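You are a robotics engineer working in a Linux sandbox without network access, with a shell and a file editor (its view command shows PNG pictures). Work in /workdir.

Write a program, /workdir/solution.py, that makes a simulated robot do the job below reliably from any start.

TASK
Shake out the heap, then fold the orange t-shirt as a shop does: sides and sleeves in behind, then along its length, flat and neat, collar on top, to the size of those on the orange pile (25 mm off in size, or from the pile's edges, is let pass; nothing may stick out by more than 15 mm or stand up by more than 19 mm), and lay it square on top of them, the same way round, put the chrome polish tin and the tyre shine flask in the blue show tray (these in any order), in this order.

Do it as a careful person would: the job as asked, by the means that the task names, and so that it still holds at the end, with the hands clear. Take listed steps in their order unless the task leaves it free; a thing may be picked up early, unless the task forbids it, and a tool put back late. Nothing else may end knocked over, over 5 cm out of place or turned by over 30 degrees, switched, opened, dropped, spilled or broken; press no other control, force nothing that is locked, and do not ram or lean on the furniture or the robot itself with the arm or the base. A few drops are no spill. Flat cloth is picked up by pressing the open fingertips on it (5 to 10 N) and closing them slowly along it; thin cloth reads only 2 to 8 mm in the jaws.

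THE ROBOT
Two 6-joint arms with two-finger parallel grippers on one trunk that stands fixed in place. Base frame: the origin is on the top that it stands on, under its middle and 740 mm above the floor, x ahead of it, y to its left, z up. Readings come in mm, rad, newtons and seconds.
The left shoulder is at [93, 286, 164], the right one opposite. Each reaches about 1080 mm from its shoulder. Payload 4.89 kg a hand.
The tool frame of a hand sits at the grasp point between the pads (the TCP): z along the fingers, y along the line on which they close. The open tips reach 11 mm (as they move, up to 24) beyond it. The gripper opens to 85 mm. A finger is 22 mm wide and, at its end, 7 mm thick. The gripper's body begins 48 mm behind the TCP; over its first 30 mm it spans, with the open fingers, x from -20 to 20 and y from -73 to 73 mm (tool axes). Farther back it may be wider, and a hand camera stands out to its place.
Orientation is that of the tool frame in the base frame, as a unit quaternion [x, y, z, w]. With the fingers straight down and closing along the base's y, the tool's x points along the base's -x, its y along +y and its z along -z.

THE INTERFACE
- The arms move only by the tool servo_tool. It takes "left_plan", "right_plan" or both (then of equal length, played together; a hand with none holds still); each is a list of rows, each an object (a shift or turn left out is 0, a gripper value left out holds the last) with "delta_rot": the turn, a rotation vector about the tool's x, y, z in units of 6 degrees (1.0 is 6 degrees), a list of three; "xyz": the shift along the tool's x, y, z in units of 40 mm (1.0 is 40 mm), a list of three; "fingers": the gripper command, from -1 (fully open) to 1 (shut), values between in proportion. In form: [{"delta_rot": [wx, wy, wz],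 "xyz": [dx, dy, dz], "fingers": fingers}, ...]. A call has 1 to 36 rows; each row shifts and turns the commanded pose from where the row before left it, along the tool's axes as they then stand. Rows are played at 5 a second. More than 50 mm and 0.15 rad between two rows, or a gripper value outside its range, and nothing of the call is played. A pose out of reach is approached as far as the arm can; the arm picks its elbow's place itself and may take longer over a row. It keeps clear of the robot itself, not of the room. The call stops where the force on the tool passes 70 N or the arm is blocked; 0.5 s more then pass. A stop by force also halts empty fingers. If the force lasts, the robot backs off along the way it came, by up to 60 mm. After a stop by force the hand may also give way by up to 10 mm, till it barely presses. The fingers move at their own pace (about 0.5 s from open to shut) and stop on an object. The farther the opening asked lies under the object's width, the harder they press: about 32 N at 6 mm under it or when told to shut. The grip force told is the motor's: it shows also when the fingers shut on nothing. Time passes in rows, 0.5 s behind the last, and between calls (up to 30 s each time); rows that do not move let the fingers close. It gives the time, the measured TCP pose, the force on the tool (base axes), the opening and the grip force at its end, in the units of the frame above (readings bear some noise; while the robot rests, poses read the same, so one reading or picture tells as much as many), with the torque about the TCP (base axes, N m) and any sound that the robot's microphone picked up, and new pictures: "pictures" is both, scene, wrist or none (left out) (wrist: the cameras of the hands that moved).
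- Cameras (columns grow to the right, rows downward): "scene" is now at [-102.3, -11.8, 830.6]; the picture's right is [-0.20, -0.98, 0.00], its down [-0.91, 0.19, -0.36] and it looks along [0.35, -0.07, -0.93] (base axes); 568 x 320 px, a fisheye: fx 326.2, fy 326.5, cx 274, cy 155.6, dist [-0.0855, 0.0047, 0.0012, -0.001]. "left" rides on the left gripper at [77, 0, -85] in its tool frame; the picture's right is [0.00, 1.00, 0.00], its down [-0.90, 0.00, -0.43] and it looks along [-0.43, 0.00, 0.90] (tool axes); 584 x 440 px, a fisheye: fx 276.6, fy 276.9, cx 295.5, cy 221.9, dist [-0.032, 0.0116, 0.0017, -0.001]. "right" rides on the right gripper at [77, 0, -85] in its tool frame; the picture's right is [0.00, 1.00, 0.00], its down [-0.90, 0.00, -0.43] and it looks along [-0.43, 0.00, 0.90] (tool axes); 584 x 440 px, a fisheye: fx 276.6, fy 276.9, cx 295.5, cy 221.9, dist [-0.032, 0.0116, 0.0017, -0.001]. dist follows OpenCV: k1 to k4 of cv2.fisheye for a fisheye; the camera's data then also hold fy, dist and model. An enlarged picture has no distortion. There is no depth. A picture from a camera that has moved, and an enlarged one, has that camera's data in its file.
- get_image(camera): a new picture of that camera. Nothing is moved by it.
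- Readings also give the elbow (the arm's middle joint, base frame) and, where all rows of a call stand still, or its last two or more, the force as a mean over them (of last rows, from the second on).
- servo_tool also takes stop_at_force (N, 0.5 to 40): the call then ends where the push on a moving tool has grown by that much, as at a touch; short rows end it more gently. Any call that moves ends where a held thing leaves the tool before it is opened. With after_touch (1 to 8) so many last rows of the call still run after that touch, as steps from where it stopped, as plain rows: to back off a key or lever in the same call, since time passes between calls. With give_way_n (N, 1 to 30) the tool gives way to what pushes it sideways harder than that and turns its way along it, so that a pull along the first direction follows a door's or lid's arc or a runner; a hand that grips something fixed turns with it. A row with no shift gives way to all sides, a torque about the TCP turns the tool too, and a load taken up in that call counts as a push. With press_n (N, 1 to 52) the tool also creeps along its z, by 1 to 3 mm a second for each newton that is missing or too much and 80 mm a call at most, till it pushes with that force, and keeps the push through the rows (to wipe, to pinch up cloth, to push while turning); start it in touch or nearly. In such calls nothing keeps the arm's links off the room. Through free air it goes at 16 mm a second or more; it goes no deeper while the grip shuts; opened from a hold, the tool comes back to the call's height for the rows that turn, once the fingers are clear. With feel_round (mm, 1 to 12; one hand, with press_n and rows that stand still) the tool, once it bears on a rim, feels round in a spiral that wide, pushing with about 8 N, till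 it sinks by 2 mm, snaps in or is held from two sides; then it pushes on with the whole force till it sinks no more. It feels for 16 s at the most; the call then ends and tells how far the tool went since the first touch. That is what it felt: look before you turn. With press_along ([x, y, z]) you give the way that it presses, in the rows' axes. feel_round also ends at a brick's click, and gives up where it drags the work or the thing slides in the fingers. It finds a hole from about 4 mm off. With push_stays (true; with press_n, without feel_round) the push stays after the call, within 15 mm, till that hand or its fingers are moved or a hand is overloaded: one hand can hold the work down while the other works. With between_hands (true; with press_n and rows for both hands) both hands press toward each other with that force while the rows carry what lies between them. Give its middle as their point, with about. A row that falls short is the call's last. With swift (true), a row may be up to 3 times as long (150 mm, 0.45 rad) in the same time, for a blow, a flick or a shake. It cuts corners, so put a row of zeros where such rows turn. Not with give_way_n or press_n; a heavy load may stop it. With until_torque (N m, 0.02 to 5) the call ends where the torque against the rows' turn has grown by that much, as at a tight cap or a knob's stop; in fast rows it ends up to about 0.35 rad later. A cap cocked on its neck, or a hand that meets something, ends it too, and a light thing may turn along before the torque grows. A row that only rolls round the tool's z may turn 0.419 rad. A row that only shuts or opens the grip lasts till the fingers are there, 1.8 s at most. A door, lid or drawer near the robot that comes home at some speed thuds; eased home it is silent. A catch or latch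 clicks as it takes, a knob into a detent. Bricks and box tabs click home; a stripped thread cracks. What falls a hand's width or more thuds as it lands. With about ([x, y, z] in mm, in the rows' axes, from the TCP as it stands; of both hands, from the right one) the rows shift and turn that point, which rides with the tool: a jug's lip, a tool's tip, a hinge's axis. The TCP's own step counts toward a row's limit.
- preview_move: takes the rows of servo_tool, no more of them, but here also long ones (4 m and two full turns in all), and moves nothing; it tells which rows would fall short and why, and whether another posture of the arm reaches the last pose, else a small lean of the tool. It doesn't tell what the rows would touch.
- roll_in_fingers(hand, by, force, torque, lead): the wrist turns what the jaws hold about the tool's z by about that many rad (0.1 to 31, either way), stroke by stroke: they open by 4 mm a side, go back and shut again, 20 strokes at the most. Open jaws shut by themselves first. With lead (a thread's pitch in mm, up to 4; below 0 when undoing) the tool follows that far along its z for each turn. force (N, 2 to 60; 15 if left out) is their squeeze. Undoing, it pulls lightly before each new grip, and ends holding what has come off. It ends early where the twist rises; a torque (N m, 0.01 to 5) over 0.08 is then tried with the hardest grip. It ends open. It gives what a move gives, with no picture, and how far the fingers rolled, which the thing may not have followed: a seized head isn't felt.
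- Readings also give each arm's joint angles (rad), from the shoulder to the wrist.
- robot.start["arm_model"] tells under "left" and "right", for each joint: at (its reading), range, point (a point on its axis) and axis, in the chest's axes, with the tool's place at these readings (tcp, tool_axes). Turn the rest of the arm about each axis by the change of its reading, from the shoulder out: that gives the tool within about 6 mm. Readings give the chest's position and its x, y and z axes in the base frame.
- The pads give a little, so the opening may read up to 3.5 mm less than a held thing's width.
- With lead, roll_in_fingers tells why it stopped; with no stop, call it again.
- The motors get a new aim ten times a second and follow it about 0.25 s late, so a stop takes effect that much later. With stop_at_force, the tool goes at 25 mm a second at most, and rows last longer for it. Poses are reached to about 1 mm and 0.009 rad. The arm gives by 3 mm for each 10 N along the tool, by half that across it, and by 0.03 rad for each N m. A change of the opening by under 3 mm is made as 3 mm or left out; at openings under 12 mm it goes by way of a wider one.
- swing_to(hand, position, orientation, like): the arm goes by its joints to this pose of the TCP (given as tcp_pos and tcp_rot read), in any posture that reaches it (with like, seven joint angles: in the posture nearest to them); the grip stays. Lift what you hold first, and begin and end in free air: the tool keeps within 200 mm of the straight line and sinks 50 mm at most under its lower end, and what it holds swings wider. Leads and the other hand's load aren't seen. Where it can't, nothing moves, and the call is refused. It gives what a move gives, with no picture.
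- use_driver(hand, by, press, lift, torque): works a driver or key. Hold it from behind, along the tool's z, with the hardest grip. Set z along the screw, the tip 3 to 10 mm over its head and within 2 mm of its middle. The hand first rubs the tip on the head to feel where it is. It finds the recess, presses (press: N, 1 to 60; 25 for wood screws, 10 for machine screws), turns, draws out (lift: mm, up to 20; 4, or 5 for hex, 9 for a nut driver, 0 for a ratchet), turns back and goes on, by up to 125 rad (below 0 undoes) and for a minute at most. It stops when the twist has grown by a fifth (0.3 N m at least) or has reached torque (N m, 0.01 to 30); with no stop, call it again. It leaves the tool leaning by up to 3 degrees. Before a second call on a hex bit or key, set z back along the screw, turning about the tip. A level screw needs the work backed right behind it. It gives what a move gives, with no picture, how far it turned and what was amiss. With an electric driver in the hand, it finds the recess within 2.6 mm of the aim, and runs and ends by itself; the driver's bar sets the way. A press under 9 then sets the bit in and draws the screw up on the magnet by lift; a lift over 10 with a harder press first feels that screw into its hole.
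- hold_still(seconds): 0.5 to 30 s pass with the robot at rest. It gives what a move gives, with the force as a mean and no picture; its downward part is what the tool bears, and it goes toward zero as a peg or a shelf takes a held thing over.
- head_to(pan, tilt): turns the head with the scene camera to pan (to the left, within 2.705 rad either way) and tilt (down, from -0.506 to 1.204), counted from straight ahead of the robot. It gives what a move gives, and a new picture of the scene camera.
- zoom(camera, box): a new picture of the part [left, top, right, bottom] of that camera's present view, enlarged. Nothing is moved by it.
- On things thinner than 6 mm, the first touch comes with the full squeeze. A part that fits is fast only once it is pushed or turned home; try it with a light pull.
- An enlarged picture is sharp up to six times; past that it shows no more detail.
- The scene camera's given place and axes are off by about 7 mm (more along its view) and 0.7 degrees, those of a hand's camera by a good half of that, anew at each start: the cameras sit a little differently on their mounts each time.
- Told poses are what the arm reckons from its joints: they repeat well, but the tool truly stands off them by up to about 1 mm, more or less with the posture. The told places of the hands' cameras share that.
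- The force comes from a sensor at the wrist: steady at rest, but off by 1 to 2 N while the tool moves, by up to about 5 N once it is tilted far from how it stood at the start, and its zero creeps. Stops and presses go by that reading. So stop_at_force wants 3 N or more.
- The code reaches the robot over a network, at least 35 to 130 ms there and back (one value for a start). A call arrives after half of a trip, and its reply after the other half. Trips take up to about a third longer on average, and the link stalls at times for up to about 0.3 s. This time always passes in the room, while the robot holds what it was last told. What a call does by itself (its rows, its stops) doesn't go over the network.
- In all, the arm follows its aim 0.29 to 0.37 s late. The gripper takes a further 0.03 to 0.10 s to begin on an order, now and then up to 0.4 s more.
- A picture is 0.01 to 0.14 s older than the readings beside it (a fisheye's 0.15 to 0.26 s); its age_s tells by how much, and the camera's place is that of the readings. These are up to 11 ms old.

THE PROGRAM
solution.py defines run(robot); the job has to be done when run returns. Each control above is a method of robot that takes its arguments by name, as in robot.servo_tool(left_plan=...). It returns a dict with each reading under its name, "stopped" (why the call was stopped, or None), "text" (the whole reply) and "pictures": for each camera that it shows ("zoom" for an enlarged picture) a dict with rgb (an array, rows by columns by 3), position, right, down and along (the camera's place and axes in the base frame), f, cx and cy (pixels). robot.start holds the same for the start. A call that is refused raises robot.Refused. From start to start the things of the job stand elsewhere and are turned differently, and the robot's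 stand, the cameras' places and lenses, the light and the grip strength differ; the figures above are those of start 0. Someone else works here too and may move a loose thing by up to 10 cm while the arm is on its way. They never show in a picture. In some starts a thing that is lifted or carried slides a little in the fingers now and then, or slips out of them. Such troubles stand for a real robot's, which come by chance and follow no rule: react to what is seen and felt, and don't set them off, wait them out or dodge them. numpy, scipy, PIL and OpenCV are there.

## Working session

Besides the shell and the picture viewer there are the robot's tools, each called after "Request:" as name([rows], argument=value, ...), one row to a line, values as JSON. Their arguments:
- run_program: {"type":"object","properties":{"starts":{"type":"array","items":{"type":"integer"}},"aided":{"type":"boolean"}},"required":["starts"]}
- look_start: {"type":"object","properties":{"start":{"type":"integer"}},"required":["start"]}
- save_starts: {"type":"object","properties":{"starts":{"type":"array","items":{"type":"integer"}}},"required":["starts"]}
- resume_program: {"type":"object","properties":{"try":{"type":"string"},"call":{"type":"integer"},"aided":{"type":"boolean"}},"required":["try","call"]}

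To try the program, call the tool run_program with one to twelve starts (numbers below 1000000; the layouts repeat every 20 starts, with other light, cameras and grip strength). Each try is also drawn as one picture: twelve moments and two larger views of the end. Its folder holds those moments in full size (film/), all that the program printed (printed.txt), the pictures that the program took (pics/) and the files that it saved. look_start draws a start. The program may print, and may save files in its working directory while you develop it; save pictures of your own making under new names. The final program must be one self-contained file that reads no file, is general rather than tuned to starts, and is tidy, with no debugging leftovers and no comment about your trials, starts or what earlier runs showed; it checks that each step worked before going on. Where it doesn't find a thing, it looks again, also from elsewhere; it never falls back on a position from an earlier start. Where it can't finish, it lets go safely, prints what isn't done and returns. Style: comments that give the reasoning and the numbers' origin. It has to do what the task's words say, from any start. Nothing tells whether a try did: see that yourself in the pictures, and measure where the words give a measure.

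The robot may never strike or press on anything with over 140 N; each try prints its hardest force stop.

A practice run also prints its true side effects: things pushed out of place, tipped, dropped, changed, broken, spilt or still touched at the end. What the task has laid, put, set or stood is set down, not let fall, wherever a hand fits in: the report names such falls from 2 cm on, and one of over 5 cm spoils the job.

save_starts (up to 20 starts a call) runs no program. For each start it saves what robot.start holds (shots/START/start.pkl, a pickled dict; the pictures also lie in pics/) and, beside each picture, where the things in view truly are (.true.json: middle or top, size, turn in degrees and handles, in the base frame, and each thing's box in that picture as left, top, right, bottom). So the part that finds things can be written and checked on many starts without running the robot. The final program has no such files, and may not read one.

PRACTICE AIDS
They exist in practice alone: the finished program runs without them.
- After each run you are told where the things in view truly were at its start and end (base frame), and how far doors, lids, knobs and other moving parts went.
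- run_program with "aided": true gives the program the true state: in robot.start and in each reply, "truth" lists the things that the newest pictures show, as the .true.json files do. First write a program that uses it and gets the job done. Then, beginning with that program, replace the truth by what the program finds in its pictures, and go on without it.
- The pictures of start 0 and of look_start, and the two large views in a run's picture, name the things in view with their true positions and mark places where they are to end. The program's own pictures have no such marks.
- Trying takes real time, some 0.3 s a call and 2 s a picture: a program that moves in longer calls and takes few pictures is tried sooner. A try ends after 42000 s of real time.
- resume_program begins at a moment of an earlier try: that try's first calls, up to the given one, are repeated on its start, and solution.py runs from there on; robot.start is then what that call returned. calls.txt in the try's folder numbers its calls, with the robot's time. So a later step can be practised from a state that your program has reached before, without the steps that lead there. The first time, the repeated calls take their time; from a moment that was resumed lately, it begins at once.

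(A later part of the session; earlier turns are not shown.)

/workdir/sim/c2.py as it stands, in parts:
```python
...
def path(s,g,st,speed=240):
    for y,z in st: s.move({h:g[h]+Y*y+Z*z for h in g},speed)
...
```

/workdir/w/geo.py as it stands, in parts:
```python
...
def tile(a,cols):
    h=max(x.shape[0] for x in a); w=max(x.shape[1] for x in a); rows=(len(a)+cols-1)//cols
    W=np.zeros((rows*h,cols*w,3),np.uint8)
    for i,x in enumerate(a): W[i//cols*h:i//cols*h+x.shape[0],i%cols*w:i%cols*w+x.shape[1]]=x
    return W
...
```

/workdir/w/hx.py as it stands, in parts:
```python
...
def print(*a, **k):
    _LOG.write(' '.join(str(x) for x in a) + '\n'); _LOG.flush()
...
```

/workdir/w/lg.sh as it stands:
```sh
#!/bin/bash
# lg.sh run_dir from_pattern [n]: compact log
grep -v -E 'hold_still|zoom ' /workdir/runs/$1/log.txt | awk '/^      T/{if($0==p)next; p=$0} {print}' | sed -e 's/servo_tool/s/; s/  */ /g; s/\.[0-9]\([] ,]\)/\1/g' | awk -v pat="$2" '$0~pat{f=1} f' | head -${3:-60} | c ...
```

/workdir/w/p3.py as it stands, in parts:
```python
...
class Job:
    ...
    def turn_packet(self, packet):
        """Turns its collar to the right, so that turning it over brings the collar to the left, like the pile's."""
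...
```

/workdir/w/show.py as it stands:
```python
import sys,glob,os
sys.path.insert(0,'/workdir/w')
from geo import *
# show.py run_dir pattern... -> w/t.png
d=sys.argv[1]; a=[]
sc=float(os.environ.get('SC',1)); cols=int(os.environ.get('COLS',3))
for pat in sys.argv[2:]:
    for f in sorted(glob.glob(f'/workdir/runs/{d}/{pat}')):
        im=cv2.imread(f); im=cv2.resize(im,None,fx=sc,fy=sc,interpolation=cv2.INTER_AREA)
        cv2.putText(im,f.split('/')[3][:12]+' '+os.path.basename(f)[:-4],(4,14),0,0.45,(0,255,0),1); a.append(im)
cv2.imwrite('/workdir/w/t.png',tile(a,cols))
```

View /workdir/w/t1.png

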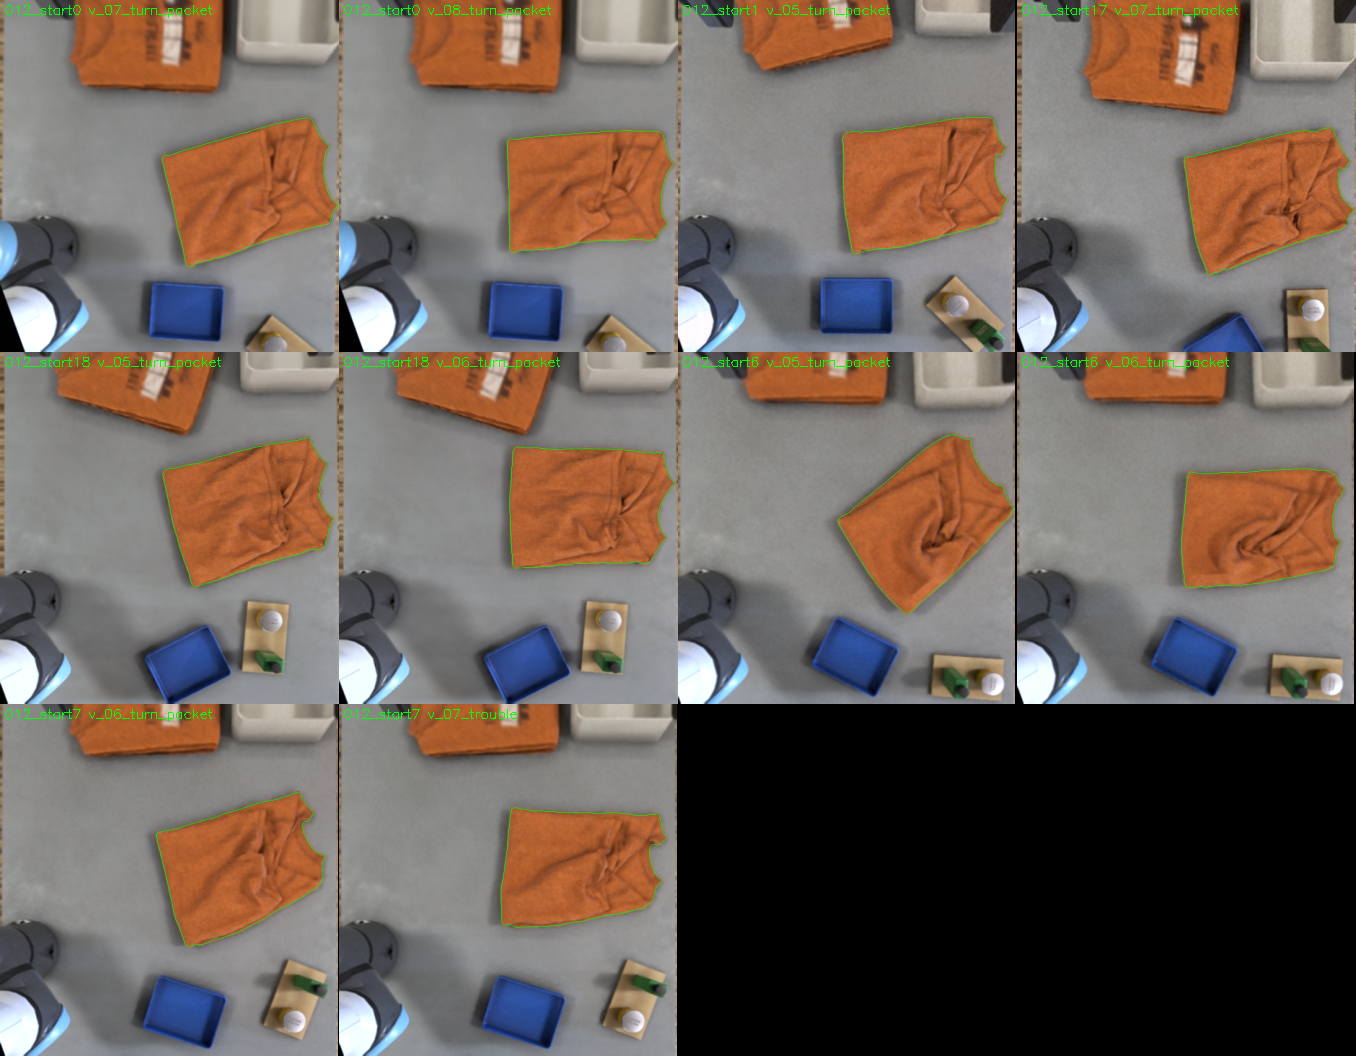

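View /workdir/w/t.png

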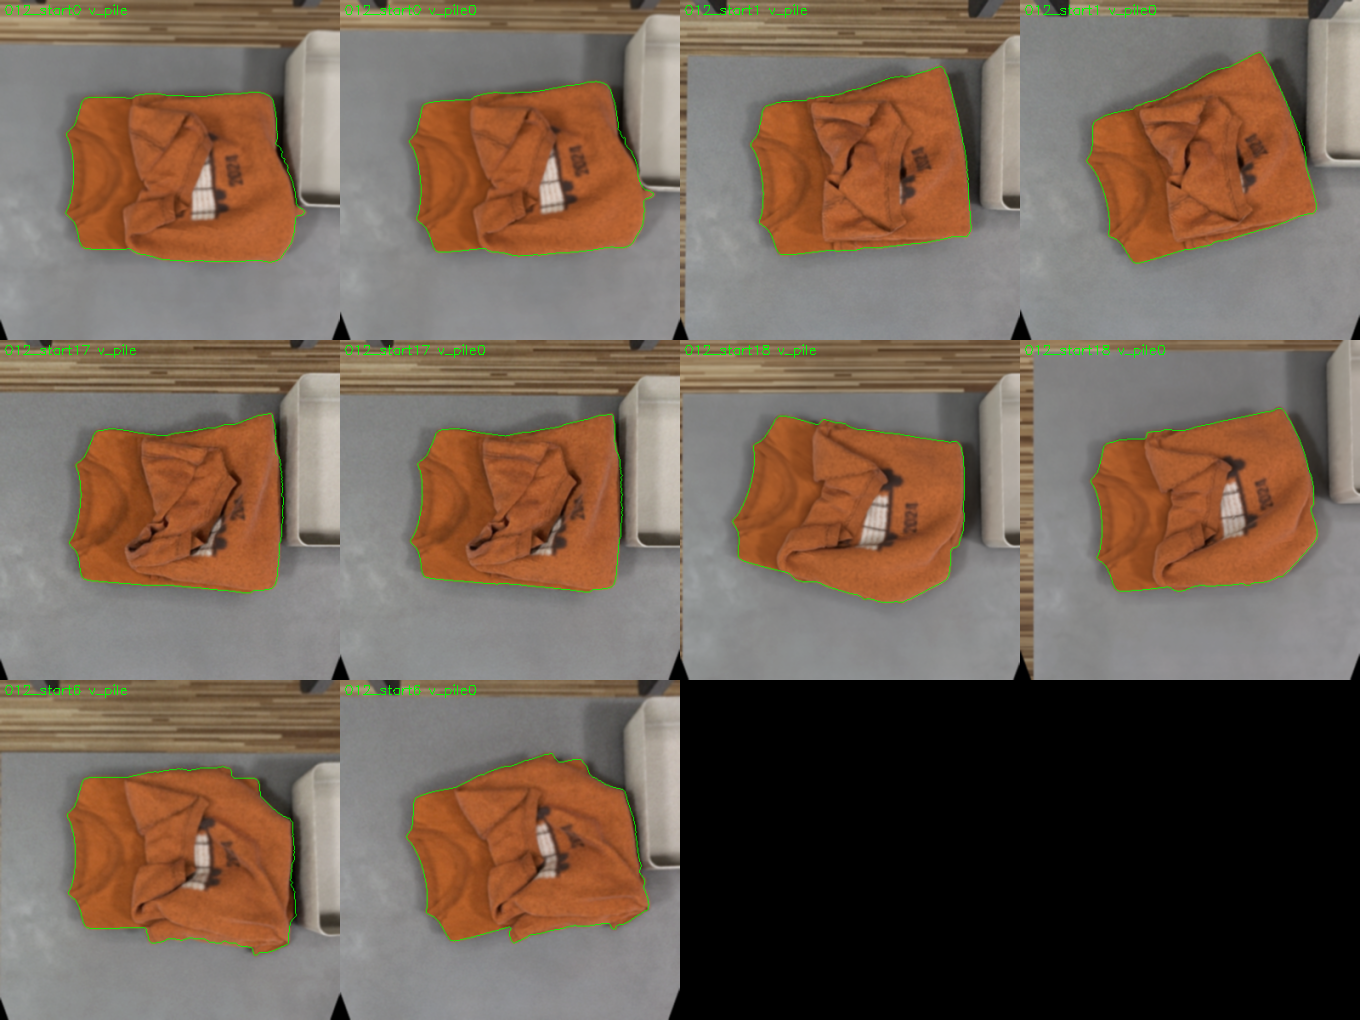

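```bash
cd /workdir && python3 -c "
import cv2;print(cv2.imread('runs/012_start1/s_09_stack3.png').shape)"; COLS=4 SC=0.55 python3 w/show.py '012_start1*' 's_*stack*' 's_*returned*'; bash w/lg.sh 012_start1 '== fold_hem' 75
```

```text
(568, 568, 3)
== fold_hem (Blob(Box([ 570 -125] -1.3deg 298x694) area 190374 fill 0.92), Box([ 572. -121] -2.1deg 287x684)) min 29.3
 47 s 10 wall 2 t=97 | L [ 663 -470 58. ] y177 l6 w54 g0 F[ 0 -0. 0] | R [ 458 -450 59. ] y-1 l6 w54 g0 F[0 0 0] 
 48 s 2 wall 17 t=98 | L [ 661 -470 3] y177 l6 w54 g0 F[0 0 2] | R [ 458 -450 3] y-2 l6 w54 g0 F[-1 0 3] 
 T [[637, -474, 9], [504, -431, 18], [595, 66, 20], [517, 43, 6]] [594, 197, 2] 0.55 33.0
 49 s 7 wall 243 t=105 | L [ 661 -446 3] y177 l26 w4 g4 F[1 1 2] | R [ 459 -426 3] y-2 l27 w6 g2 F[-0. -1 2] 
 T [[643, -460, 13], [517, -428, 16], [595, 64, 20], [517, 42, 6]] [595, 196, 2] 0.54 32.0
 50 s 7 wall 63 t=107 | L [ 652 -675 128] y-179 l21 w3 g3 F[ 0 -0 0. ] | R [ 450 -656 129] y-2 l19 w3 g21 F[ 0 -0 -0] 
 T [[631, -680, 138], [512, -652, 122], [590, -194, 20], [513, -218, 6]] [590, -62, 2] 0.52 147.0
 52 s 18 wall 132 t=112 | L [ 672 -186 92] y178 l31 w34 g0 F[-0 -0 0] | R [ 466 -165 95] y-1 l30 w35 g0 F[ 1 1 -0] 
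 T [[660, -180, 15], [520, -187, 10], [591, -194, 19], [512, -218, 5]] [590, -62, 2] 0.32 44.0
== find_shirt () min 37.1
 53 s 11 wall 7 t=115 | L [ 460 -131 620] y0 l0 w85 g0 F[-0 0 0] | R [ 58 -478 388] y45 l0 w85 g0 F[0 0 0] 
 -> find_shirt Blob(Box([ 577 -247] -3.6deg 302x418) area 113946 fill 0.90)
print None collar [array([593, -44]), array([0, 1. ])] chosen shake_out
as_folded Box([ 572. -244.] -1.3deg 289x417) 8.667599909710134
FORCED
== turn_packet (Box([ 572. -244.] -1.3deg 289x417)) min 37.3
== slide_shirt ([0. 1.], ([ 572. -244.], [ 499 -256. ], [ 499 -256. ], [ 499 -256. ], [ 499 -256. ], [ 499 -256. ], [ 499 -256. ], [ 499 -256. ], [ 499 -286. ]), (0, 0, -0.5406353959445248, -1.0812707918890496, -1.6219061878335745
 57 s 6 wall 1 t=118 | L [ 571 -242 69] y88 l0 w85 g0 F[-0 0 0] 
 58 s 2 wall 21 t=120 | L [ 572 -244 10. ] y88 l0 w85 g0 F[0 0 2] 
 T [[660, -180, 15], [521, -187, 10], [592, -194, 20], [513, -218, 4]] [590, -62, 2] 0.32 42.0
 59 s 2 wall 40 t=121 | L [ 572 -244 8] y88 l0 w85 g0 F[-0 1 7] 
 60 s 2 wall 44 t=122 | L [ 572 -244 7] y88 l1 w85 g0 F[-1 2 12] 
 T [[659, -180, 15], [521, -187, 10], [593, -195, 20], [513, -218, 3]] [590, -62, 2] 0.32 42.0
 61 s 2 wall 42 t=123 | L [ 573 -244 6] y88 l1 w85 g0 F[-0 2 12] 
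 T [[659, -180, 15], [522, -188, 10], [593, -195, 20], [513, -218, 3]] [590, -62, 2] 0.32 42.0
 62 s 30 wall 259 t=130 | L [ 499 -284 84] y-97 l1 w85 g0 F[0 0 0. ] 
 T [[435, -357, 12], [557, -334, 19], [487, -327, 23], [559, -305, 5]] [528, -453, 2] 0.31 44.0
== find_shirt () min 44.1
 63 s 8 wall 2 t=132 | L [ 460 -132 620] y0 l0 w85 g0 F[ 0. 0 -0] | R [ 60 -480 390] y45 l0 w85 g0 F[ 0 -0 -0] 
 -> find_shirt Blob(Box([ 495 -283] 7.2deg 294x405) area 104746 fill 0.88)
print None collar [array([ 521, -478]), array([ 0., -1.])] chosen stack
as_folded Box([ 502 -285] -169.4deg 277x404) 12.149821245934305
== stack (Box([ 502 -285] -169.4deg 277x404)) min 44.2
== find_pile ([924 -0]) min 44.2
 67 s 6 wall 1 t=136 | L [939 3 437] y0 l0 w85 g0 F[0 0 0] | R [ 60 -480. 390] y45 l0 w85 g0 F[ 0 0 -0] 
 -> find_pile Box([924. 0] 13.7deg 286x372)
== slide_pile (Box([841 -20] 13.7deg 286x372)) min 44.2
 70 s 5 wall 1 t=139 | L [1097 42 80] y13 l0 w85 g0 F[0 0 0] 
 71 s 16 wall 4 t=143 | L [1014 21 89] y13 l0 w85 g0 F[ 0 0 -0] 
== find_pile ([841 -20]) min 44.4
 72 s 4 wall 1 t=144 | L [856 -20 439] y0 l0 w85 g0 F[ 0 -0 -0] | R [ 60 -479 390. ] y44 l0 w85 g0 F[ 0 0 -0] 
 -> find_pile Box([842 -26] 15.6deg 286x372)
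 75 s 8 wall 2 t=148 | L [ 638 -284 61] y100 l12 w58 g0 F[-0 0 0] | R [ 373 -333 60] y-79 l12 w58 g0 F[0 0 0] 
 76 s 2 wall 17 t=149 | L [ 639 -284 7] y100 l12 w58 g0 F[-0 0 2] | R [ 375 -334 7] y-79 l12 w58 g0 F[0 0 2] 
 T [[435, -357, 13], [559, -333, 17], [489, -327, 22], [560, -304, 5]] [528, -453, 2] 0.31 44.0
 77 s 6 wall 304 t=156 | L [ 617 -289 7. ] y100 l27 w8 g22 F[-1 0 9] | R [ 396 -330 5] y-79 l27 w8 g6 F[0 0 4] 
 T [[437, -356, 19], [560, -334, 14], [490, -329, 22], [561, -304, 5]] [527, -456, 2] 0.31 42.0
 78 s 15 wall 137 t=160 | L [ 589 -162 328] y10 l89 w6 g17 F[-0 0 2] | R [ 373 -201 329. ] y10 l89 w4 g22 F[ 2 -0 -1] 
 T [[411, -172, 355], [517, -168, 339], [466, -214, 306], [530, -188, 300]] [474, -224, 225] 0.09 368.0
 80 s 14 wall 154 t=164 | L [ 807 -245. 331] y-79 l44 w6 g17 F[-1 -0 0] | R [ 590 -295 330] y105 l44 w3 g21 F[ 2 0 -0] 
 T [[604, -252, 301], [739, -231, 302], [680, -276, 310], [746, -274, 303]] [702, -354, 274] 0 366.0
 T [[604, -252, 301], [738, -231, 302], [680, -276, 311], [746, -274, 303]] [701, -354, 273] 0 367.0
 82 s 27 wall 255 t=171 | L [982 80 155] y-72 l19 w58 g0 F[0 0 0] | R [690 -87 162] y105 l26 w58 g0 F[ 0 -0 -0] 
 T [[752, 7, 46], [873, 34, 52], [819, -13, 57], [887, -12, 51]] [848, -108, 72] 0.22 109.0
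== find_pile ([842 -26], 54) min 59.1
 84 s 8 wall 3 t=174 | L [860 -25 440] y0 l0 w85 g0 F[ 0 0 -0] | R [ 59 -480 388] y44 l0 w85 g0 F[ 0 -0 -0] 
 -> find_pile Box([855 -39] 18.1deg 286x372)
== return_pile () min 59.2
== find_pile ([842 -26], 49) min 59.2
 87 s 3 wall 1 t=178 | L [860 -26 440] y0 l0 w85 g0 F[ 0. 0 -0] | R [ 59 -479 389] y44 l0 w85 g0 F[ 1. 0 -0] 
 -> find_pile Box([855 -39] 18.4deg 286x372)
== slide_pile (Box([924 -0] 14.0deg 286x372)) min 59.3
 90 s 5 wall 1 t=181 | L [682. -81 79] y18 l19 w85 g0 F[ 1 1 -0] 
 91 s 16 wall 102 t=184 | L [748 -28 90] y14 l20 w85 g0 F[ 1 0 -0] 
 T [[838, 46, 46], [962, 51, 52], [900, 15, 57], [969, 3, 51]] [913, -84, 72] 0.22 108.0
== find_pile ([924 -0], 49) min 61.0
 92 s 5 wall 6 t=186 | L [940 -1 439] y0 l0 w85 g0 F[ 0 -0. -0] | R [ 60 -480 390] y44 l0 w85 g0 F[ 0 -0. -0] 
 -> find_pile Box([931 -17] 8.5deg 286x372)
== put_in_tray (find_flask, 44, 55, 52, 1) min 61.2
== locate (find_tray, [ 200 -115], 260) min 61.2
 96 s 6 wall 1 t=190 | R [252 -60 258] y45 l0 w85 g0 F[ 1 0 -0] 
 -> locate Box([ 202 -118] 0.0deg 129x171)
== locate (find_flask, [ 179 -377], 170) min 61.2
 99 s 4 wall 1 t=192 | R [ 234. -322 167] y44 l1 w85 g0 F[ 0 0 -0] 
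```

View /workdir/w/t.png

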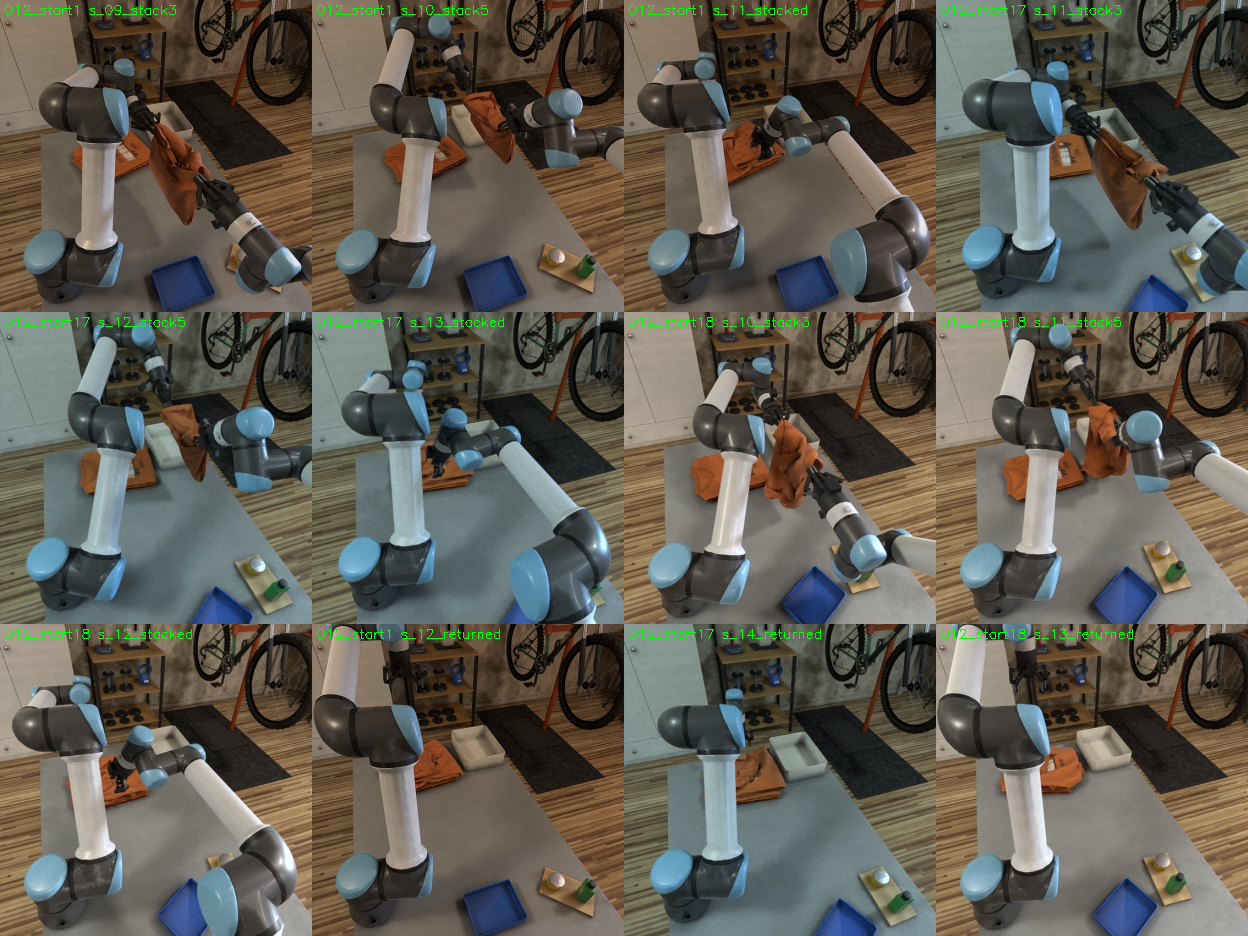

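```bash
cd /workdir
python3 - <<'EOF'
import glob,cv2,sys,json
sys.path.insert(0,'/workdir/w')
from geo import *
a=[]
for s in (1,17,18):
    im=cv2.imread(f'/workdir/runs/012_start{s}/v_pile0.png'); a.append(cv2.resize(im[40:340,50:400],None,fx=1.4,fy=1.4,interpolation=cv2.INTER_CUBIC))
for s in (1,17,18):
    f=sorted(glob.glob(f'/workdir/runs/012_start{s}/v_*turn_packet.png'))[-1]
    im=cv2.imread(f); a.append(cv2.resize(im[140:440,195:545],None,fx=1.4,fy=1.4,interpolation=cv2.INTER_CUBIC))
cv2.imwrite('/workdir/w/t.png',tile(a,3))
EOF
for s in 0 17 18 6; do echo "--- $s"; bash w/lg.sh 012_start$s '== stack' 30 | grep -E ' s | T ' | tail -n +2 | head -16 | grep -v 'w85 g0.*w85 g0'; done
```

```text
--- 0
 96 s 5 wall 1 t=170 | L [1035 125 80] y0 l0 w85 g0 F[ 0 -0 0. ] 
 97 s 16 wall 4 t=174 | L [986 153 89] y9 l0 w85 g0 F[ 0 -0 -0] 
101 s 8 wall 2 t=179 | L [ 614 -257 62] y94 l12 w58 g0 F[ 0 -0 0] | R [ 358 -279 63. ] y-85 l12 w58 g0 F[-0 0 0. ] 
102 s 2 wall 20 t=181 | L [ 615 -258 7] y94 l12 w58 g0 F[0 0 3] | R [ 358 -280. 7] y-85 l12 w58 g0 F[0 0 3] 
 T [[456, -245, 18], [561, -279, 9], [481, -288, 35], [550, -252, 5]] [478, -416, 2] 0 47.0
103 s 6 wall 319 t=188 | L [ 592 -259 6] y94 l27 w8 g17 F[0 0 5] | R [ 380. -278. 5.] y-85 l26 w5 g7 F[0 0 1] 
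 T [[455, -247, 18], [564, -278, 9], [482, -290, 34], [552, -252, 5]] [480, -416, 2] 0 46.0
104 s 15 wall 186 t=192 | L [ 579 -130 330] y4 l89 w7 g14 F[ 0 1 -3] | R [ 369 -149 332. ] y4 l89 w4 g5 F[ 4 -0. -3] 
 T [[643, -80, 21], [547, -117, 337], [462, -145, 331], [535, -133, 303]] [461, -181, 244] 0 371.0
 T [[643, -82, 21], [547, -117, 337], [462, -145, 331], [535, -133, 303]] [461, -181, 244] 0 371.0
106 s 14 wall 111 t=195 | L [ 768 -221 331] y-87 l45 w7 g14 F[-0 1. -2] | R [ 556 -238 332] y97 l45 w4 g5 F[ 1 1. -1] 
 T [[770, -179, 2], [767, -203, 290], [677, -185, 192], [507, -261, 153]] [649, -287, 272] 0.12 355.0
 T [[782, -184, 2], [768, -204, 289], [677, -190, 191], [505, -257, 153]] [649, -286, 271] 0.12 355.0
108 s 26 wall 156 t=201 | L [973 95 156. ] y-83 l19 w58 g0 F[ 1 -0 -0] | R [665 -12 164] y93 l24 w58 g0 F[ 0 1 -0] 
 T [[794, -170, 2], [889, 37, 47], [817, -25, 40], [734, -116, 40]] [803, -39, 58] 0.23 124.0
--- 17
 90 s 8 wall 2 t=171 | L [ 602 -278 60] y106 l12 w58 g0 F[-0 -0 0] | R [ 352 -352 63] y-73 l12 w58 g0 F[0 0 0] 
 91 s 2 wall 22 t=172 | L [ 603. -278 7] y106 l12 w58 g0 F[-0 1 3] | R [ 353 -353 7] y-73 l12 w58 g0 F[-0 1 4] 
 T [[417, -355, 21], [519, -341, 14], [445, -355, 28], [535, -305, 5]] [499, -459, 2] 0 53.0
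 92 s 6 wall 351 t=179 | L [ 580 -286 6] y106 l27 w7 g28 F[-0 0 8] | R [ 374 -347 5] y-73 l27 w6 g9 F[-1 1 5. ] 
 T [[407, -356, 27], [524, -342, 12], [450, -361, 27], [537, -305, 5]] [497, -462, 2] 0 49.0
 93 s 15 wall 129 t=183 | L [ 541 -161 328] y17 l89 w6 g26 F[ 0 0 -1] | R [ 338 -222 330] y16 l89 w5 g4 F[-2 5 1] 
 T [[375, -179, 339], [478, -209, 330], [423, -243, 318], [499, -189, 303]] [429, -235, 223] 0.09 372.0
 T [[375, -179, 339], [478, -209, 330], [423, -243, 318], [499, -189, 303]] [430, -235, 223] 0.09 372.0
 95 s 14 wall 81 t=187 | L [ 760 -267 331] y-87 l44 w6 g25 F[-0 0 -1] | R [ 546 -286 331] y97 l44 w5 g4 F[-1 2 0] 
 T [[584, -243, 304], [689, -244, 297], [620, -275, 324], [706, -283, 310]] [639, -359, 268] 0 389.0
 T [[584, -243, 304], [689, -244, 297], [620, -275, 323], [706, -283, 310]] [639, -359, 268] 0 389.0
 97 s 25 wall 157 t=193 | L [979 19 154] y-94 l19 w58 g0 F[-0 -0 -0] | R [656 -27 162] y82 l20 w58 g0 F[-0 1 0] 
 T [[769, 4, 42], [853, 6, 53], [796, 1, 60], [870, -35, 53]] [789, -103, 59] 0 116.0
 99 s 8 wall 7 t=196 | L [832 -29 439] y0 l0 w85 g0 F[-0 0 -0] | R [ 60. -480 387. ] y45 l0 w84 g0 F[-0 0 0] 
102 s 3 wall 1 t=198 | L [832 -27 440] y0 l0 w85 g0 F[ 0 0 -0] | R [ 59 -480 391] y45 l0 w84 g0 F[ 0 -0 0] 
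105 s 5 wall 1 t=201 | L [1015. -76 79] y-4 l0 w85 g0 F[ 0 -0 1] 
--- 18
 78 s 5 wall 1 t=152 | L [1118 53 80] y-15 l0 w85 g0 F[-0 0 0] 
 79 s 20 wall 44 t=156 | L [995 144. 89] y12 l0 w85 g0 F[-0 0 0] 
 83 s 8 wall 2 t=163 | L [ 699 -324 60] y90 l12 w58 g0 F[0 1 0] | R [ 428 -327 59] y-89 l12 w58 g0 F[0 0 1] 
 84 s 2 wall 16 t=164 | L [ 701 -325. 6] y90 l12 w58 g0 F[0 1 4] | R [ 431 -327 8] y-89 l12 w58 g0 F[-0 0 5] 
 T [[537, -351, 25], [614, -363, 10], [571, -322, 26], [611, -315, 5]] [559, -454, 10] 0 46.0
 85 s 6 wall 75 t=166 | L [ 678 -326 7] y90 l27 w6 g34 F[0 0 9] | R [ 453. -327 5] y-89 l26 w3 g40 F[0 1 4] 
 T [[538, -353, 24], [615, -363, 10], [571, -322, 25], [611, -315, 5]] [559, -456, 9] 0.29 44.0
 86 s 15 wall 159 t=170 | L [ 674 -195 336] y0 l89 w6 g31 F[-0 0 1] | R [ 452 -197 339] y0 l90 w3 g40 F[1 3 0. ] 
 T [[696, -127, 8], [668, -151, 321], [576, -174, 288], [599, -186, 286]] [563, -236, 245] 0 375.0
 T [[695, -128, 8], [669, -151, 321], [576, -173, 288], [599, -186, 286]] [563, -236, 245] 0 375.0
 88 s 17 wall 179 t=175 | L [ 813. -249 339] y-97 l47 w6 g31 F[-1 -0 -0] | R [ 588 -256 338] y100 l47 w3 g40 F[0 1 1] 
 T [[790, -175, 2], [781, -223, 272], [777, -238, 174], [626, -269, 178]] [702, -309, 265] 0.11 358.0
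 T [[790, -175, 2], [781, -223, 272], [776, -238, 174], [627, -268, 178]] [702, -309, 265] 0.11 358.0
 90 s 27 wall 333 t=181 | L [990 97 156] y-84 l19 w58 g0 F[-0 1 -0] | R [665 -4 164] y92 l24 w58 g0 F[0 0 0] 
 T [[810, -187, 2], [945, 35, 41], [914, -59, 49], [719, -67, 40]] [828, -42, 51] 0.24 108.0
--- 6
 78 s 5 wall 1 t=154 | L [1133 18 80] y0 l0 w85 g0 F[-0 -0 -0] 
 79 s 20 wall 6 t=160 | L [1008. 42 89] y11 l0 w85 g0 F[-0 -0 -0] 
 83 s 8 wall 2 t=165 | L [ 648 -302 61] y94 l12 w58 g0 F[ 0 -0 0] | R [ 393 -326 59. ] y-84 l12 w58 g0 F[-0. -0 0] 
 84 s 2 wall 20 t=166 | L [ 652 -304 7] y94 l12 w58 g0 F[0 0 2] | R [ 395. -326 7] y-85 l12 w58 g1 F[-1 0 3] 
 T [[429, -331, 9], [552, -347, 17], [482, -293, 26], [573, -306, 5]] [543, -451, 2] 0.29 62.0
 85 s 6 wall 228 t=173 | L [ 629 -306 4] y95 l26 w5 g6 F[ 0 -0 2. ] | R [ 416 -325 5] y-85 l27 w6 g8 F[-0 -1. 2] 
 T [[434, -331, 13], [552, -347, 15], [484, -293, 27], [573, -306, 5]] [543, -453, 2] 0.28 59.0
 86 s 15 wall 135 t=177 | L [ 618 -174 337] y4 l89 w3 g43 F[ 0 -1 -0] | R [ 405 -195 338] y5 l90 w4 g44 F[-1 -1 -2] 
 T [[416, -181, 343], [564, -98, 2], [515, -141, 251], [566, -175, 291]] [528, -217, 239] 0 369.0
 T [[416, -181, 343], [564, -98, 2], [514, -142, 251], [566, -175, 292]] [528, -218, 239] 0 369.0
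 88 s 15 wall 139 t=181 | L [ 804 -247. 338] y-84 l43 w3 g43 F[ 0 -0 -0] | R [ 593 -282 337] y101 l44 w3 g43 F[-0 -1 -0] 
 T [[586, -281, 323], [706, -209, 5], [808, -228, 171], [606, -267, 156]] [724, -320, 262] 0.11 358.0
 T [[586, -281, 323], [703, -201, 7], [810, -226, 171], [608, -263, 156]] [723, -319, 261] 0.12 358.0
 90 s 28 wall 262 t=188 | L [976 87 156] y-74 l19 w57 g0 F[ 0 -0 -0] | R [688 -67 163] y103 l27 w58 g0 F[-0 -0 -0] 
 T [[694, -31, 34], [693, -221, 7], [967, -69, 40], [764, -134, 40]] [862, -73, 46] 0.24 113.0
```

View /workdir/w/t.png

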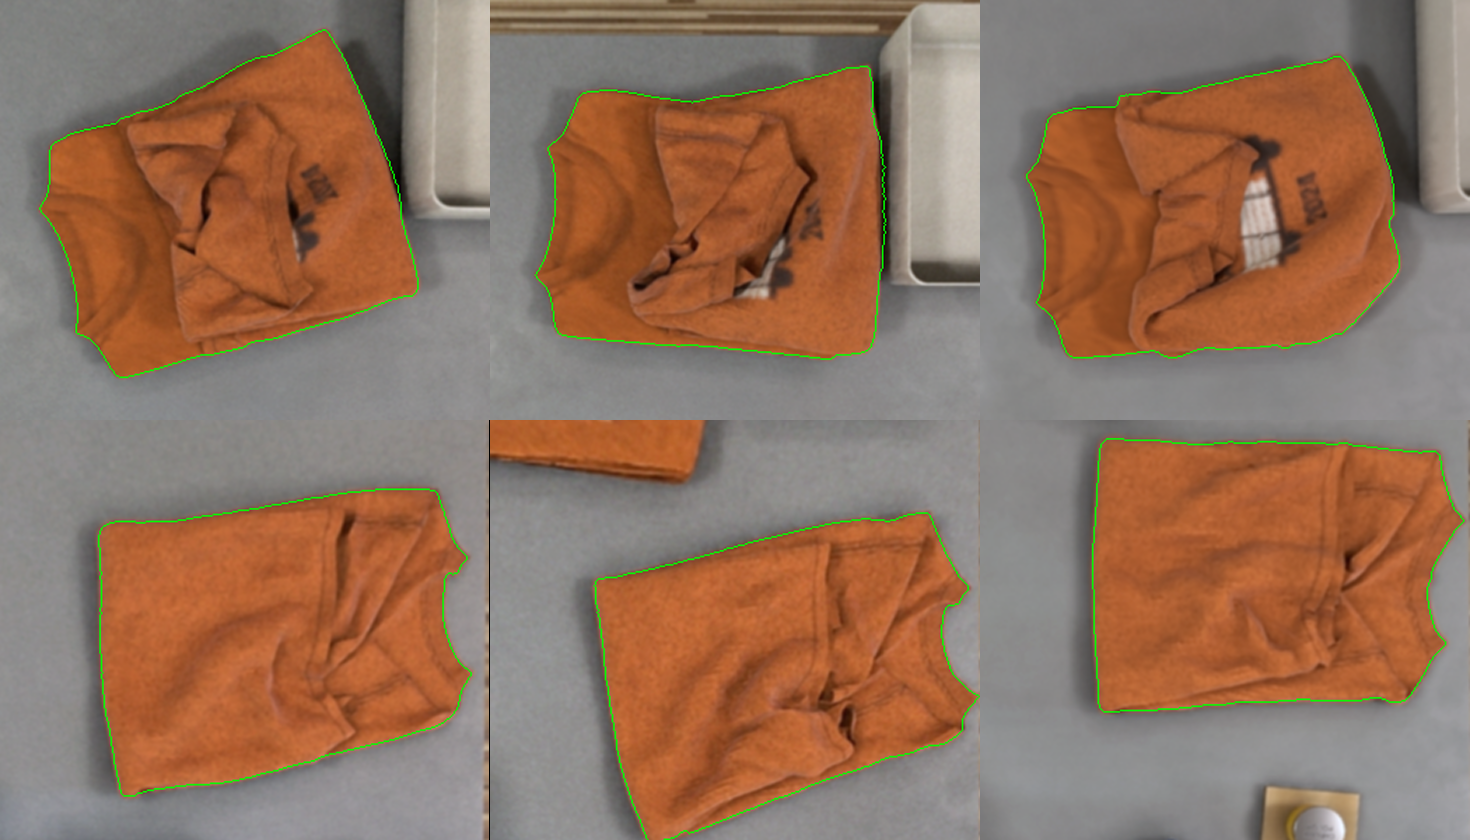

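```bash
cd /workdir && ls sim && cat sim/go.sh && cat sim/c2.py && cat sim/k8.py
```

```text
A0.pkl
A1.pkl
Ab700.pkl
Ab701.pkl
Ab950.pkl
Ab951.pkl
B0.pkl
B1.pkl
H0.pkl
H1.pkl
Hu0.pkl
Hu1.pkl
Hv0.pkl
Hv1.pkl
Tone0.pkl
Tone1.pkl
Ttwo0.pkl
Ttwo1.pkl
c2.py
cl.py
dstrip17.pkl
dstrip22.pkl
go.sh
hemover17.pkl
hemover22.pkl
k1.py
k2.py
k3.py
k4.py
k5.py
k6.py
k7.py
k8.py
ops.py
pack0_110.pkl
pack0_140.pkl
pack0_170.pkl
pack17_280.pkl
pack17_420.pkl
pack1_110.pkl
pack1_140.pkl
pack1_170.pkl
pack24_280.pkl
pack24_420.pkl
roll17_130.pkl
roll17_200.pkl
roll24_130.pkl
roll24_200.pkl
sh.py
sh17.pkl
sh22.pkl
sh24.pkl
shop17_590.pkl
shop17_680.pkl
shop24_590.pkl
shop24_680.pkl
strip.pkl
strip0.pkl
strip1.pkl
strip17.pkl
strip24.pkl
t1.py
t2.py
t3.py
t4.py
t5.py
t6.py
t7.py
t8.py
topover17.pkl
topover22.pkl
export OMP_NUM_THREADS=1 OPENBLAS_NUM_THREADS=1; cd /workdir/sim; (python3 $1 0 > /tmp/l0 2>&1 & python3 $1 1 > /tmp/l1 2>&1; wait); cat /tmp/l0 /tmp/l1; python3 -c "
from cl import *
sheet(pickle.load(open('/tmp/o0.pkl','rb'))+pickle.load(open('/tmp/o1.pkl','rb')),${2:-8}); im=cv2.imread('/workdir/w/t.png'); cv2.imwrite('/workdir/w/t.png',cv2.resize(im,None,fx=${3:-.5},fy=${3:-.5},interpolation=cv2.INTER_AREA))"
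from ops import *
import cl
S=28.6
def gmesh(h):
    half=[(229,0),(229,400),(291,372),(352,490),(229,586),(76,667),(40,649)]
    poly=np.array(half+[(0,645)]+[(-x,y) for x,y in half[::-1]],np.float32); cl.POLY=poly
    B=[]
    for a,b in zip(poly,np.roll(poly,-1,0)):
        n=max(1,int(round(np.linalg.norm(b-a)/h))); B+=[a+(b-a)*i/n for i in range(n)]
    I=[(i*h,j*h) for i in range(-30,31) for j in range(50) if cv2.pointPolygonTest(poly,(float(i*h),float(j*h)),True)>0.55*h]
    P=np.vstack([B,I]).astype(float); rs=np.random.RandomState(0)
    T=Delaunay(P+rs.randn(*P.shape)*0.05).simplices
    def ar(t): a,b=P[t[1]]-P[t[0]],P[t[2]]-P[t[0]]; return abs(a[0]*b[1]-a[1]*b[0])/2
    return P,np.array([t for t in T if cv2.pointPolygonTest(poly,tuple(map(float,P[t].mean(0))),True)>1 and ar(t)>20])
cl.mesh=gmesh
def make(h=S,**k): return Sim(h,**{'k':4e5,'dt':7e-4,**k})
def pinch2(s,a,b,w=40):
    """a,b: material points"""
    s.pinch({'L':(s.at(*a)[:2].copy(),0),'R':(s.at(*b)[:2].copy(),0)},w); return s.grips['L']['p'].copy(),s.grips['R']['p'].copy()
def zfold(s,xf=143,turnL=290,turnR=290,beyond=45,w=280):
    L,R=pinch2(s,(xf,600),(xf,20)); L=L+7*Y; R=R-7*Y; L[2]=R[2]=0; L[0]=R[0]=xf
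    def two(t,z,zr=None): return {'L':L+X*t+z*Z,'R':R+X*t+(zr or z)*Z}
    s.move(two(-50,120),300); s.move(two(-130,330),400); s.move(two(-70,515),400); s.move(two(-70,500),40)
    s.move(two(-w-beyond,turnL,turnR)); s.wait(0.1); s.move(two(-150,135)); s.move(two(-40,30)); s.move(two(0,6),150); s.release()
def prof(s,ys): return [tuple(np.round(edges(s,y)).astype(int).tolist()) for y in ys]
def scoop2(s,y,layers=2,inset=27):
    a,b=edges(s,y); return press(s,{'R':np.array([a+inset,y]),'L':np.array([b-inset,y])},layers,(27,15))
def path(s,g,st,speed=240):
    for y,z in st: s.move({h:g[h]+Y*y+Z*z for h in g},speed)
def hem(s): return [s.at(x,0).round().astype(int).tolist() for x in (-229,0,229)]
def widths(s,n=6):
    ys=np.linspace(s.X[:,1].min()+20,s.X[:,1].max()-55,n); return [int(np.diff(np.round(edges(s,y)))[0]) for y in ys]
def edges(s,y):
    a,b=s.X[s.e[:,0]],s.X[s.e[:,1]]; m=(a[:,1]-y)*(b[:,1]-y)<0; t=(y-a[m,1])/(b[m,1]-a[m,1]); x=a[m,0]+t*(b[m,0]-a[m,0]); return x.min(),x.max()
class Shell(Sim):
    """bending torque proportional to the angle"""
    def __init__(s,h,c=20,**k):
        Sim.__init__(s,h,c=0,**k); P=s.P; E={}
        for t in s.T:
            for i in range(3): E.setdefault(tuple(sorted((t[i],t[(i+1)%3]))),[]).append(t[(i+2)%3])
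        H=np.array([(a,b,o[0],o[1]) for (a,b),o in E.items() if len(o)==2]); s.H=H
        e=P[H[:,1]]-P[H[:,0]]; l=np.linalg.norm(e,axis=1); e/=l[:,None]; hs=[];ts=[]
        for j in (2,3):
            d=P[H[:,j]]-P[H[:,0]]; hs.append(np.abs(d[:,0]*e[:,1]-d[:,1]*e[:,0])); ts.append((d*e).sum(1)/l)
        s.h1,s.h2=hs; area=cv2.contourArea(cl.POLY)/s.n; s.kb=G/area*c**3*l/((hs[0]+hs[1])/2); m=len(H); r=np.arange(m)
        def M(j,t): return sp.csr_matrix((np.r_[np.ones(m),-(1-t),-t],(np.tile(r,3),np.r_[H[:,j],H[:,0],H[:,1]])),(m,s.n))
        s.M1,s.M2=M(2,ts[0]),M(3,ts[1]); s.M1t,s.M2t=s.M1.T.tocsr(),s.M2.T.tocsr(); s.th0=np.zeros(m); s.Q=s.Q*0; s.k4=0; s.plast=None
    def load(s,f): s.X,s.V,s.sgn,s.th0=pickle.load(open(f,'rb')); s.age=99; s.grips={}; s.k4=0
    def save(s,f): pickle.dump((s.X,s.V,s.sgn,s.th0),open(f,'wb'))
    def sub(s):
        if s.k4%2==0:
            X=s.X; e=X[s.H[:,1]]-X[s.H[:,0]]; e/=np.sqrt(dot(e,e))[:,None]
            n1=cross(e,s.M1@X); n2=cross(s.M2@X,e); n1/=np.sqrt(dot(n1,n1))[:,None]+1e-9; n2/=np.sqrt(dot(n2,n2))[:,None]+1e-9
            th=np.arctan2(dot(cross(n2,n1),e),dot(n1,n2)); th=s.th0+(th-s.th0+np.pi)%(2*np.pi)-np.pi; T=-s.kb*(th+0.5*(th-s.th0)); s.th0=th
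            s.Fb=s.M1t@(n1*(T/s.h1)[:,None])+s.M2t@(n2*(T/s.h2)[:,None])
        s.k4+=1; s.V+=s.Fb*s.dt; Sim.sub(s)
HEX=mesh
def make(h=S,grid=True,**k):
    cl.mesh=gmesh; gmesh(h)
    if not grid: cl.mesh=HEX
    return Shell(h,**{'k':4e5,'dt':7e-4,**k})
ENS=[dict(h=20,grid=1,c=29,mu=0.4,muc=1.0),dict(h=20,grid=0,c=28,mu=0.45,muc=1.0)]
def heights(s,z0=0):
    lo=s.X[:,:2].min(0)-4; n=(np.ptp(s.X[:,:2],axis=0)/4+3).astype(int); H=np.zeros(n)
    for a in np.linspace(0,1,8):
        for b in np.linspace(0,1-a,8):
            p=s.X[s.T[:,0]]*a+s.X[s.T[:,1]]*b+s.X[s.T[:,2]]*(1-a-b); i=((p[:,:2]-lo)/4).astype(int); np.maximum.at(H,(i[:,0],i[:,1]),p[:,2]-z0)
    v=H[H>0.5]; return 'h50/90/max %d/%d/%d'%tuple(np.percentile(v,[50,90,100]))
def rep(s,n=6): return '%s %s %s'%(widths(s,n),s.info().split(' top')[0],heights(s))
def hemrep(s): y0=s.X[:,1].min(); return 'hem %s'%[(int(s.at(x,0)[0]),int(s.at(x,0)[1]-y0)) for x in (-229,0,229)]
def align(s,side=1,ys=None):
    y0,y1=s.X[:,1].min(),s.X[:,1].max(); ys=np.linspace(y0+50,y1-70,7); p=np.polyfit(ys,[edges(s,y)[side] for y in ys],1)
    r=Rot.from_euler('z',np.arctan(p[0])); s.X=r.apply(s.X); s.X[:,1]-=s.X[:,1].min(); s.X[:,0]-=np.mean([edges(s,y)[side] for y in ys-y0]); s.age=99
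def pin(s,spec,layers,r): return press(s,spec,layers,r)
def rz(d): return Rot.from_euler('z',d,degrees=True)
from c2 import *
import sys
part=int(sys.argv[1]); t0=time.time(); s=make(**ENS[part])
# model frame: collar at +y at the start, travel towards -y
for name,thmax,cg in (('145',145,115),('185',185,115),('185c',185,95)):
    s.load(f'H{part}.pkl'); y0,y1=s.X[:,1].min(),s.X[:,1].max(); yg=y1-cg
    print('gap',round(y1-s.at(0,0)[1]),'len',round(y1-y0))
    g=scoop2(s,yg,4); t=yg-y0; E=-420
    st=[(-20,110,18),(-90,t+30,45),(-130,t+110,90),(-150,t+110,thmax),(E+t-25,t+65,min(thmax,160)),(E+t-25,t-10,145),(E+90,90,150),(E,25,160),(E,3,180)]
    for i,(y,z,th) in enumerate(st):
        if i==3:
            for a in np.linspace(90,thmax,7)[1:]: s.move({h:g[h]+Y*y+Z*(z+.1*(a%2)) for h in g},rot=rx(a)); s.wait(0.25)
        else: s.move({h:g[h]+Y*y+Z*z for h in g},rot=rx(th))
        if i in (2,3,5,7): s.draw('',az=90,el=8)
    s.release(); print('flip',name,rep(s),'grip to collar',cg,'->',round(yg+E-s.X[:,1].min()),hemrep(s)); s.draw('flip')
pickle.dump(s.shots,open(f'/tmp/o{part}.pkl','wb')); print(time.time()-t0)
```

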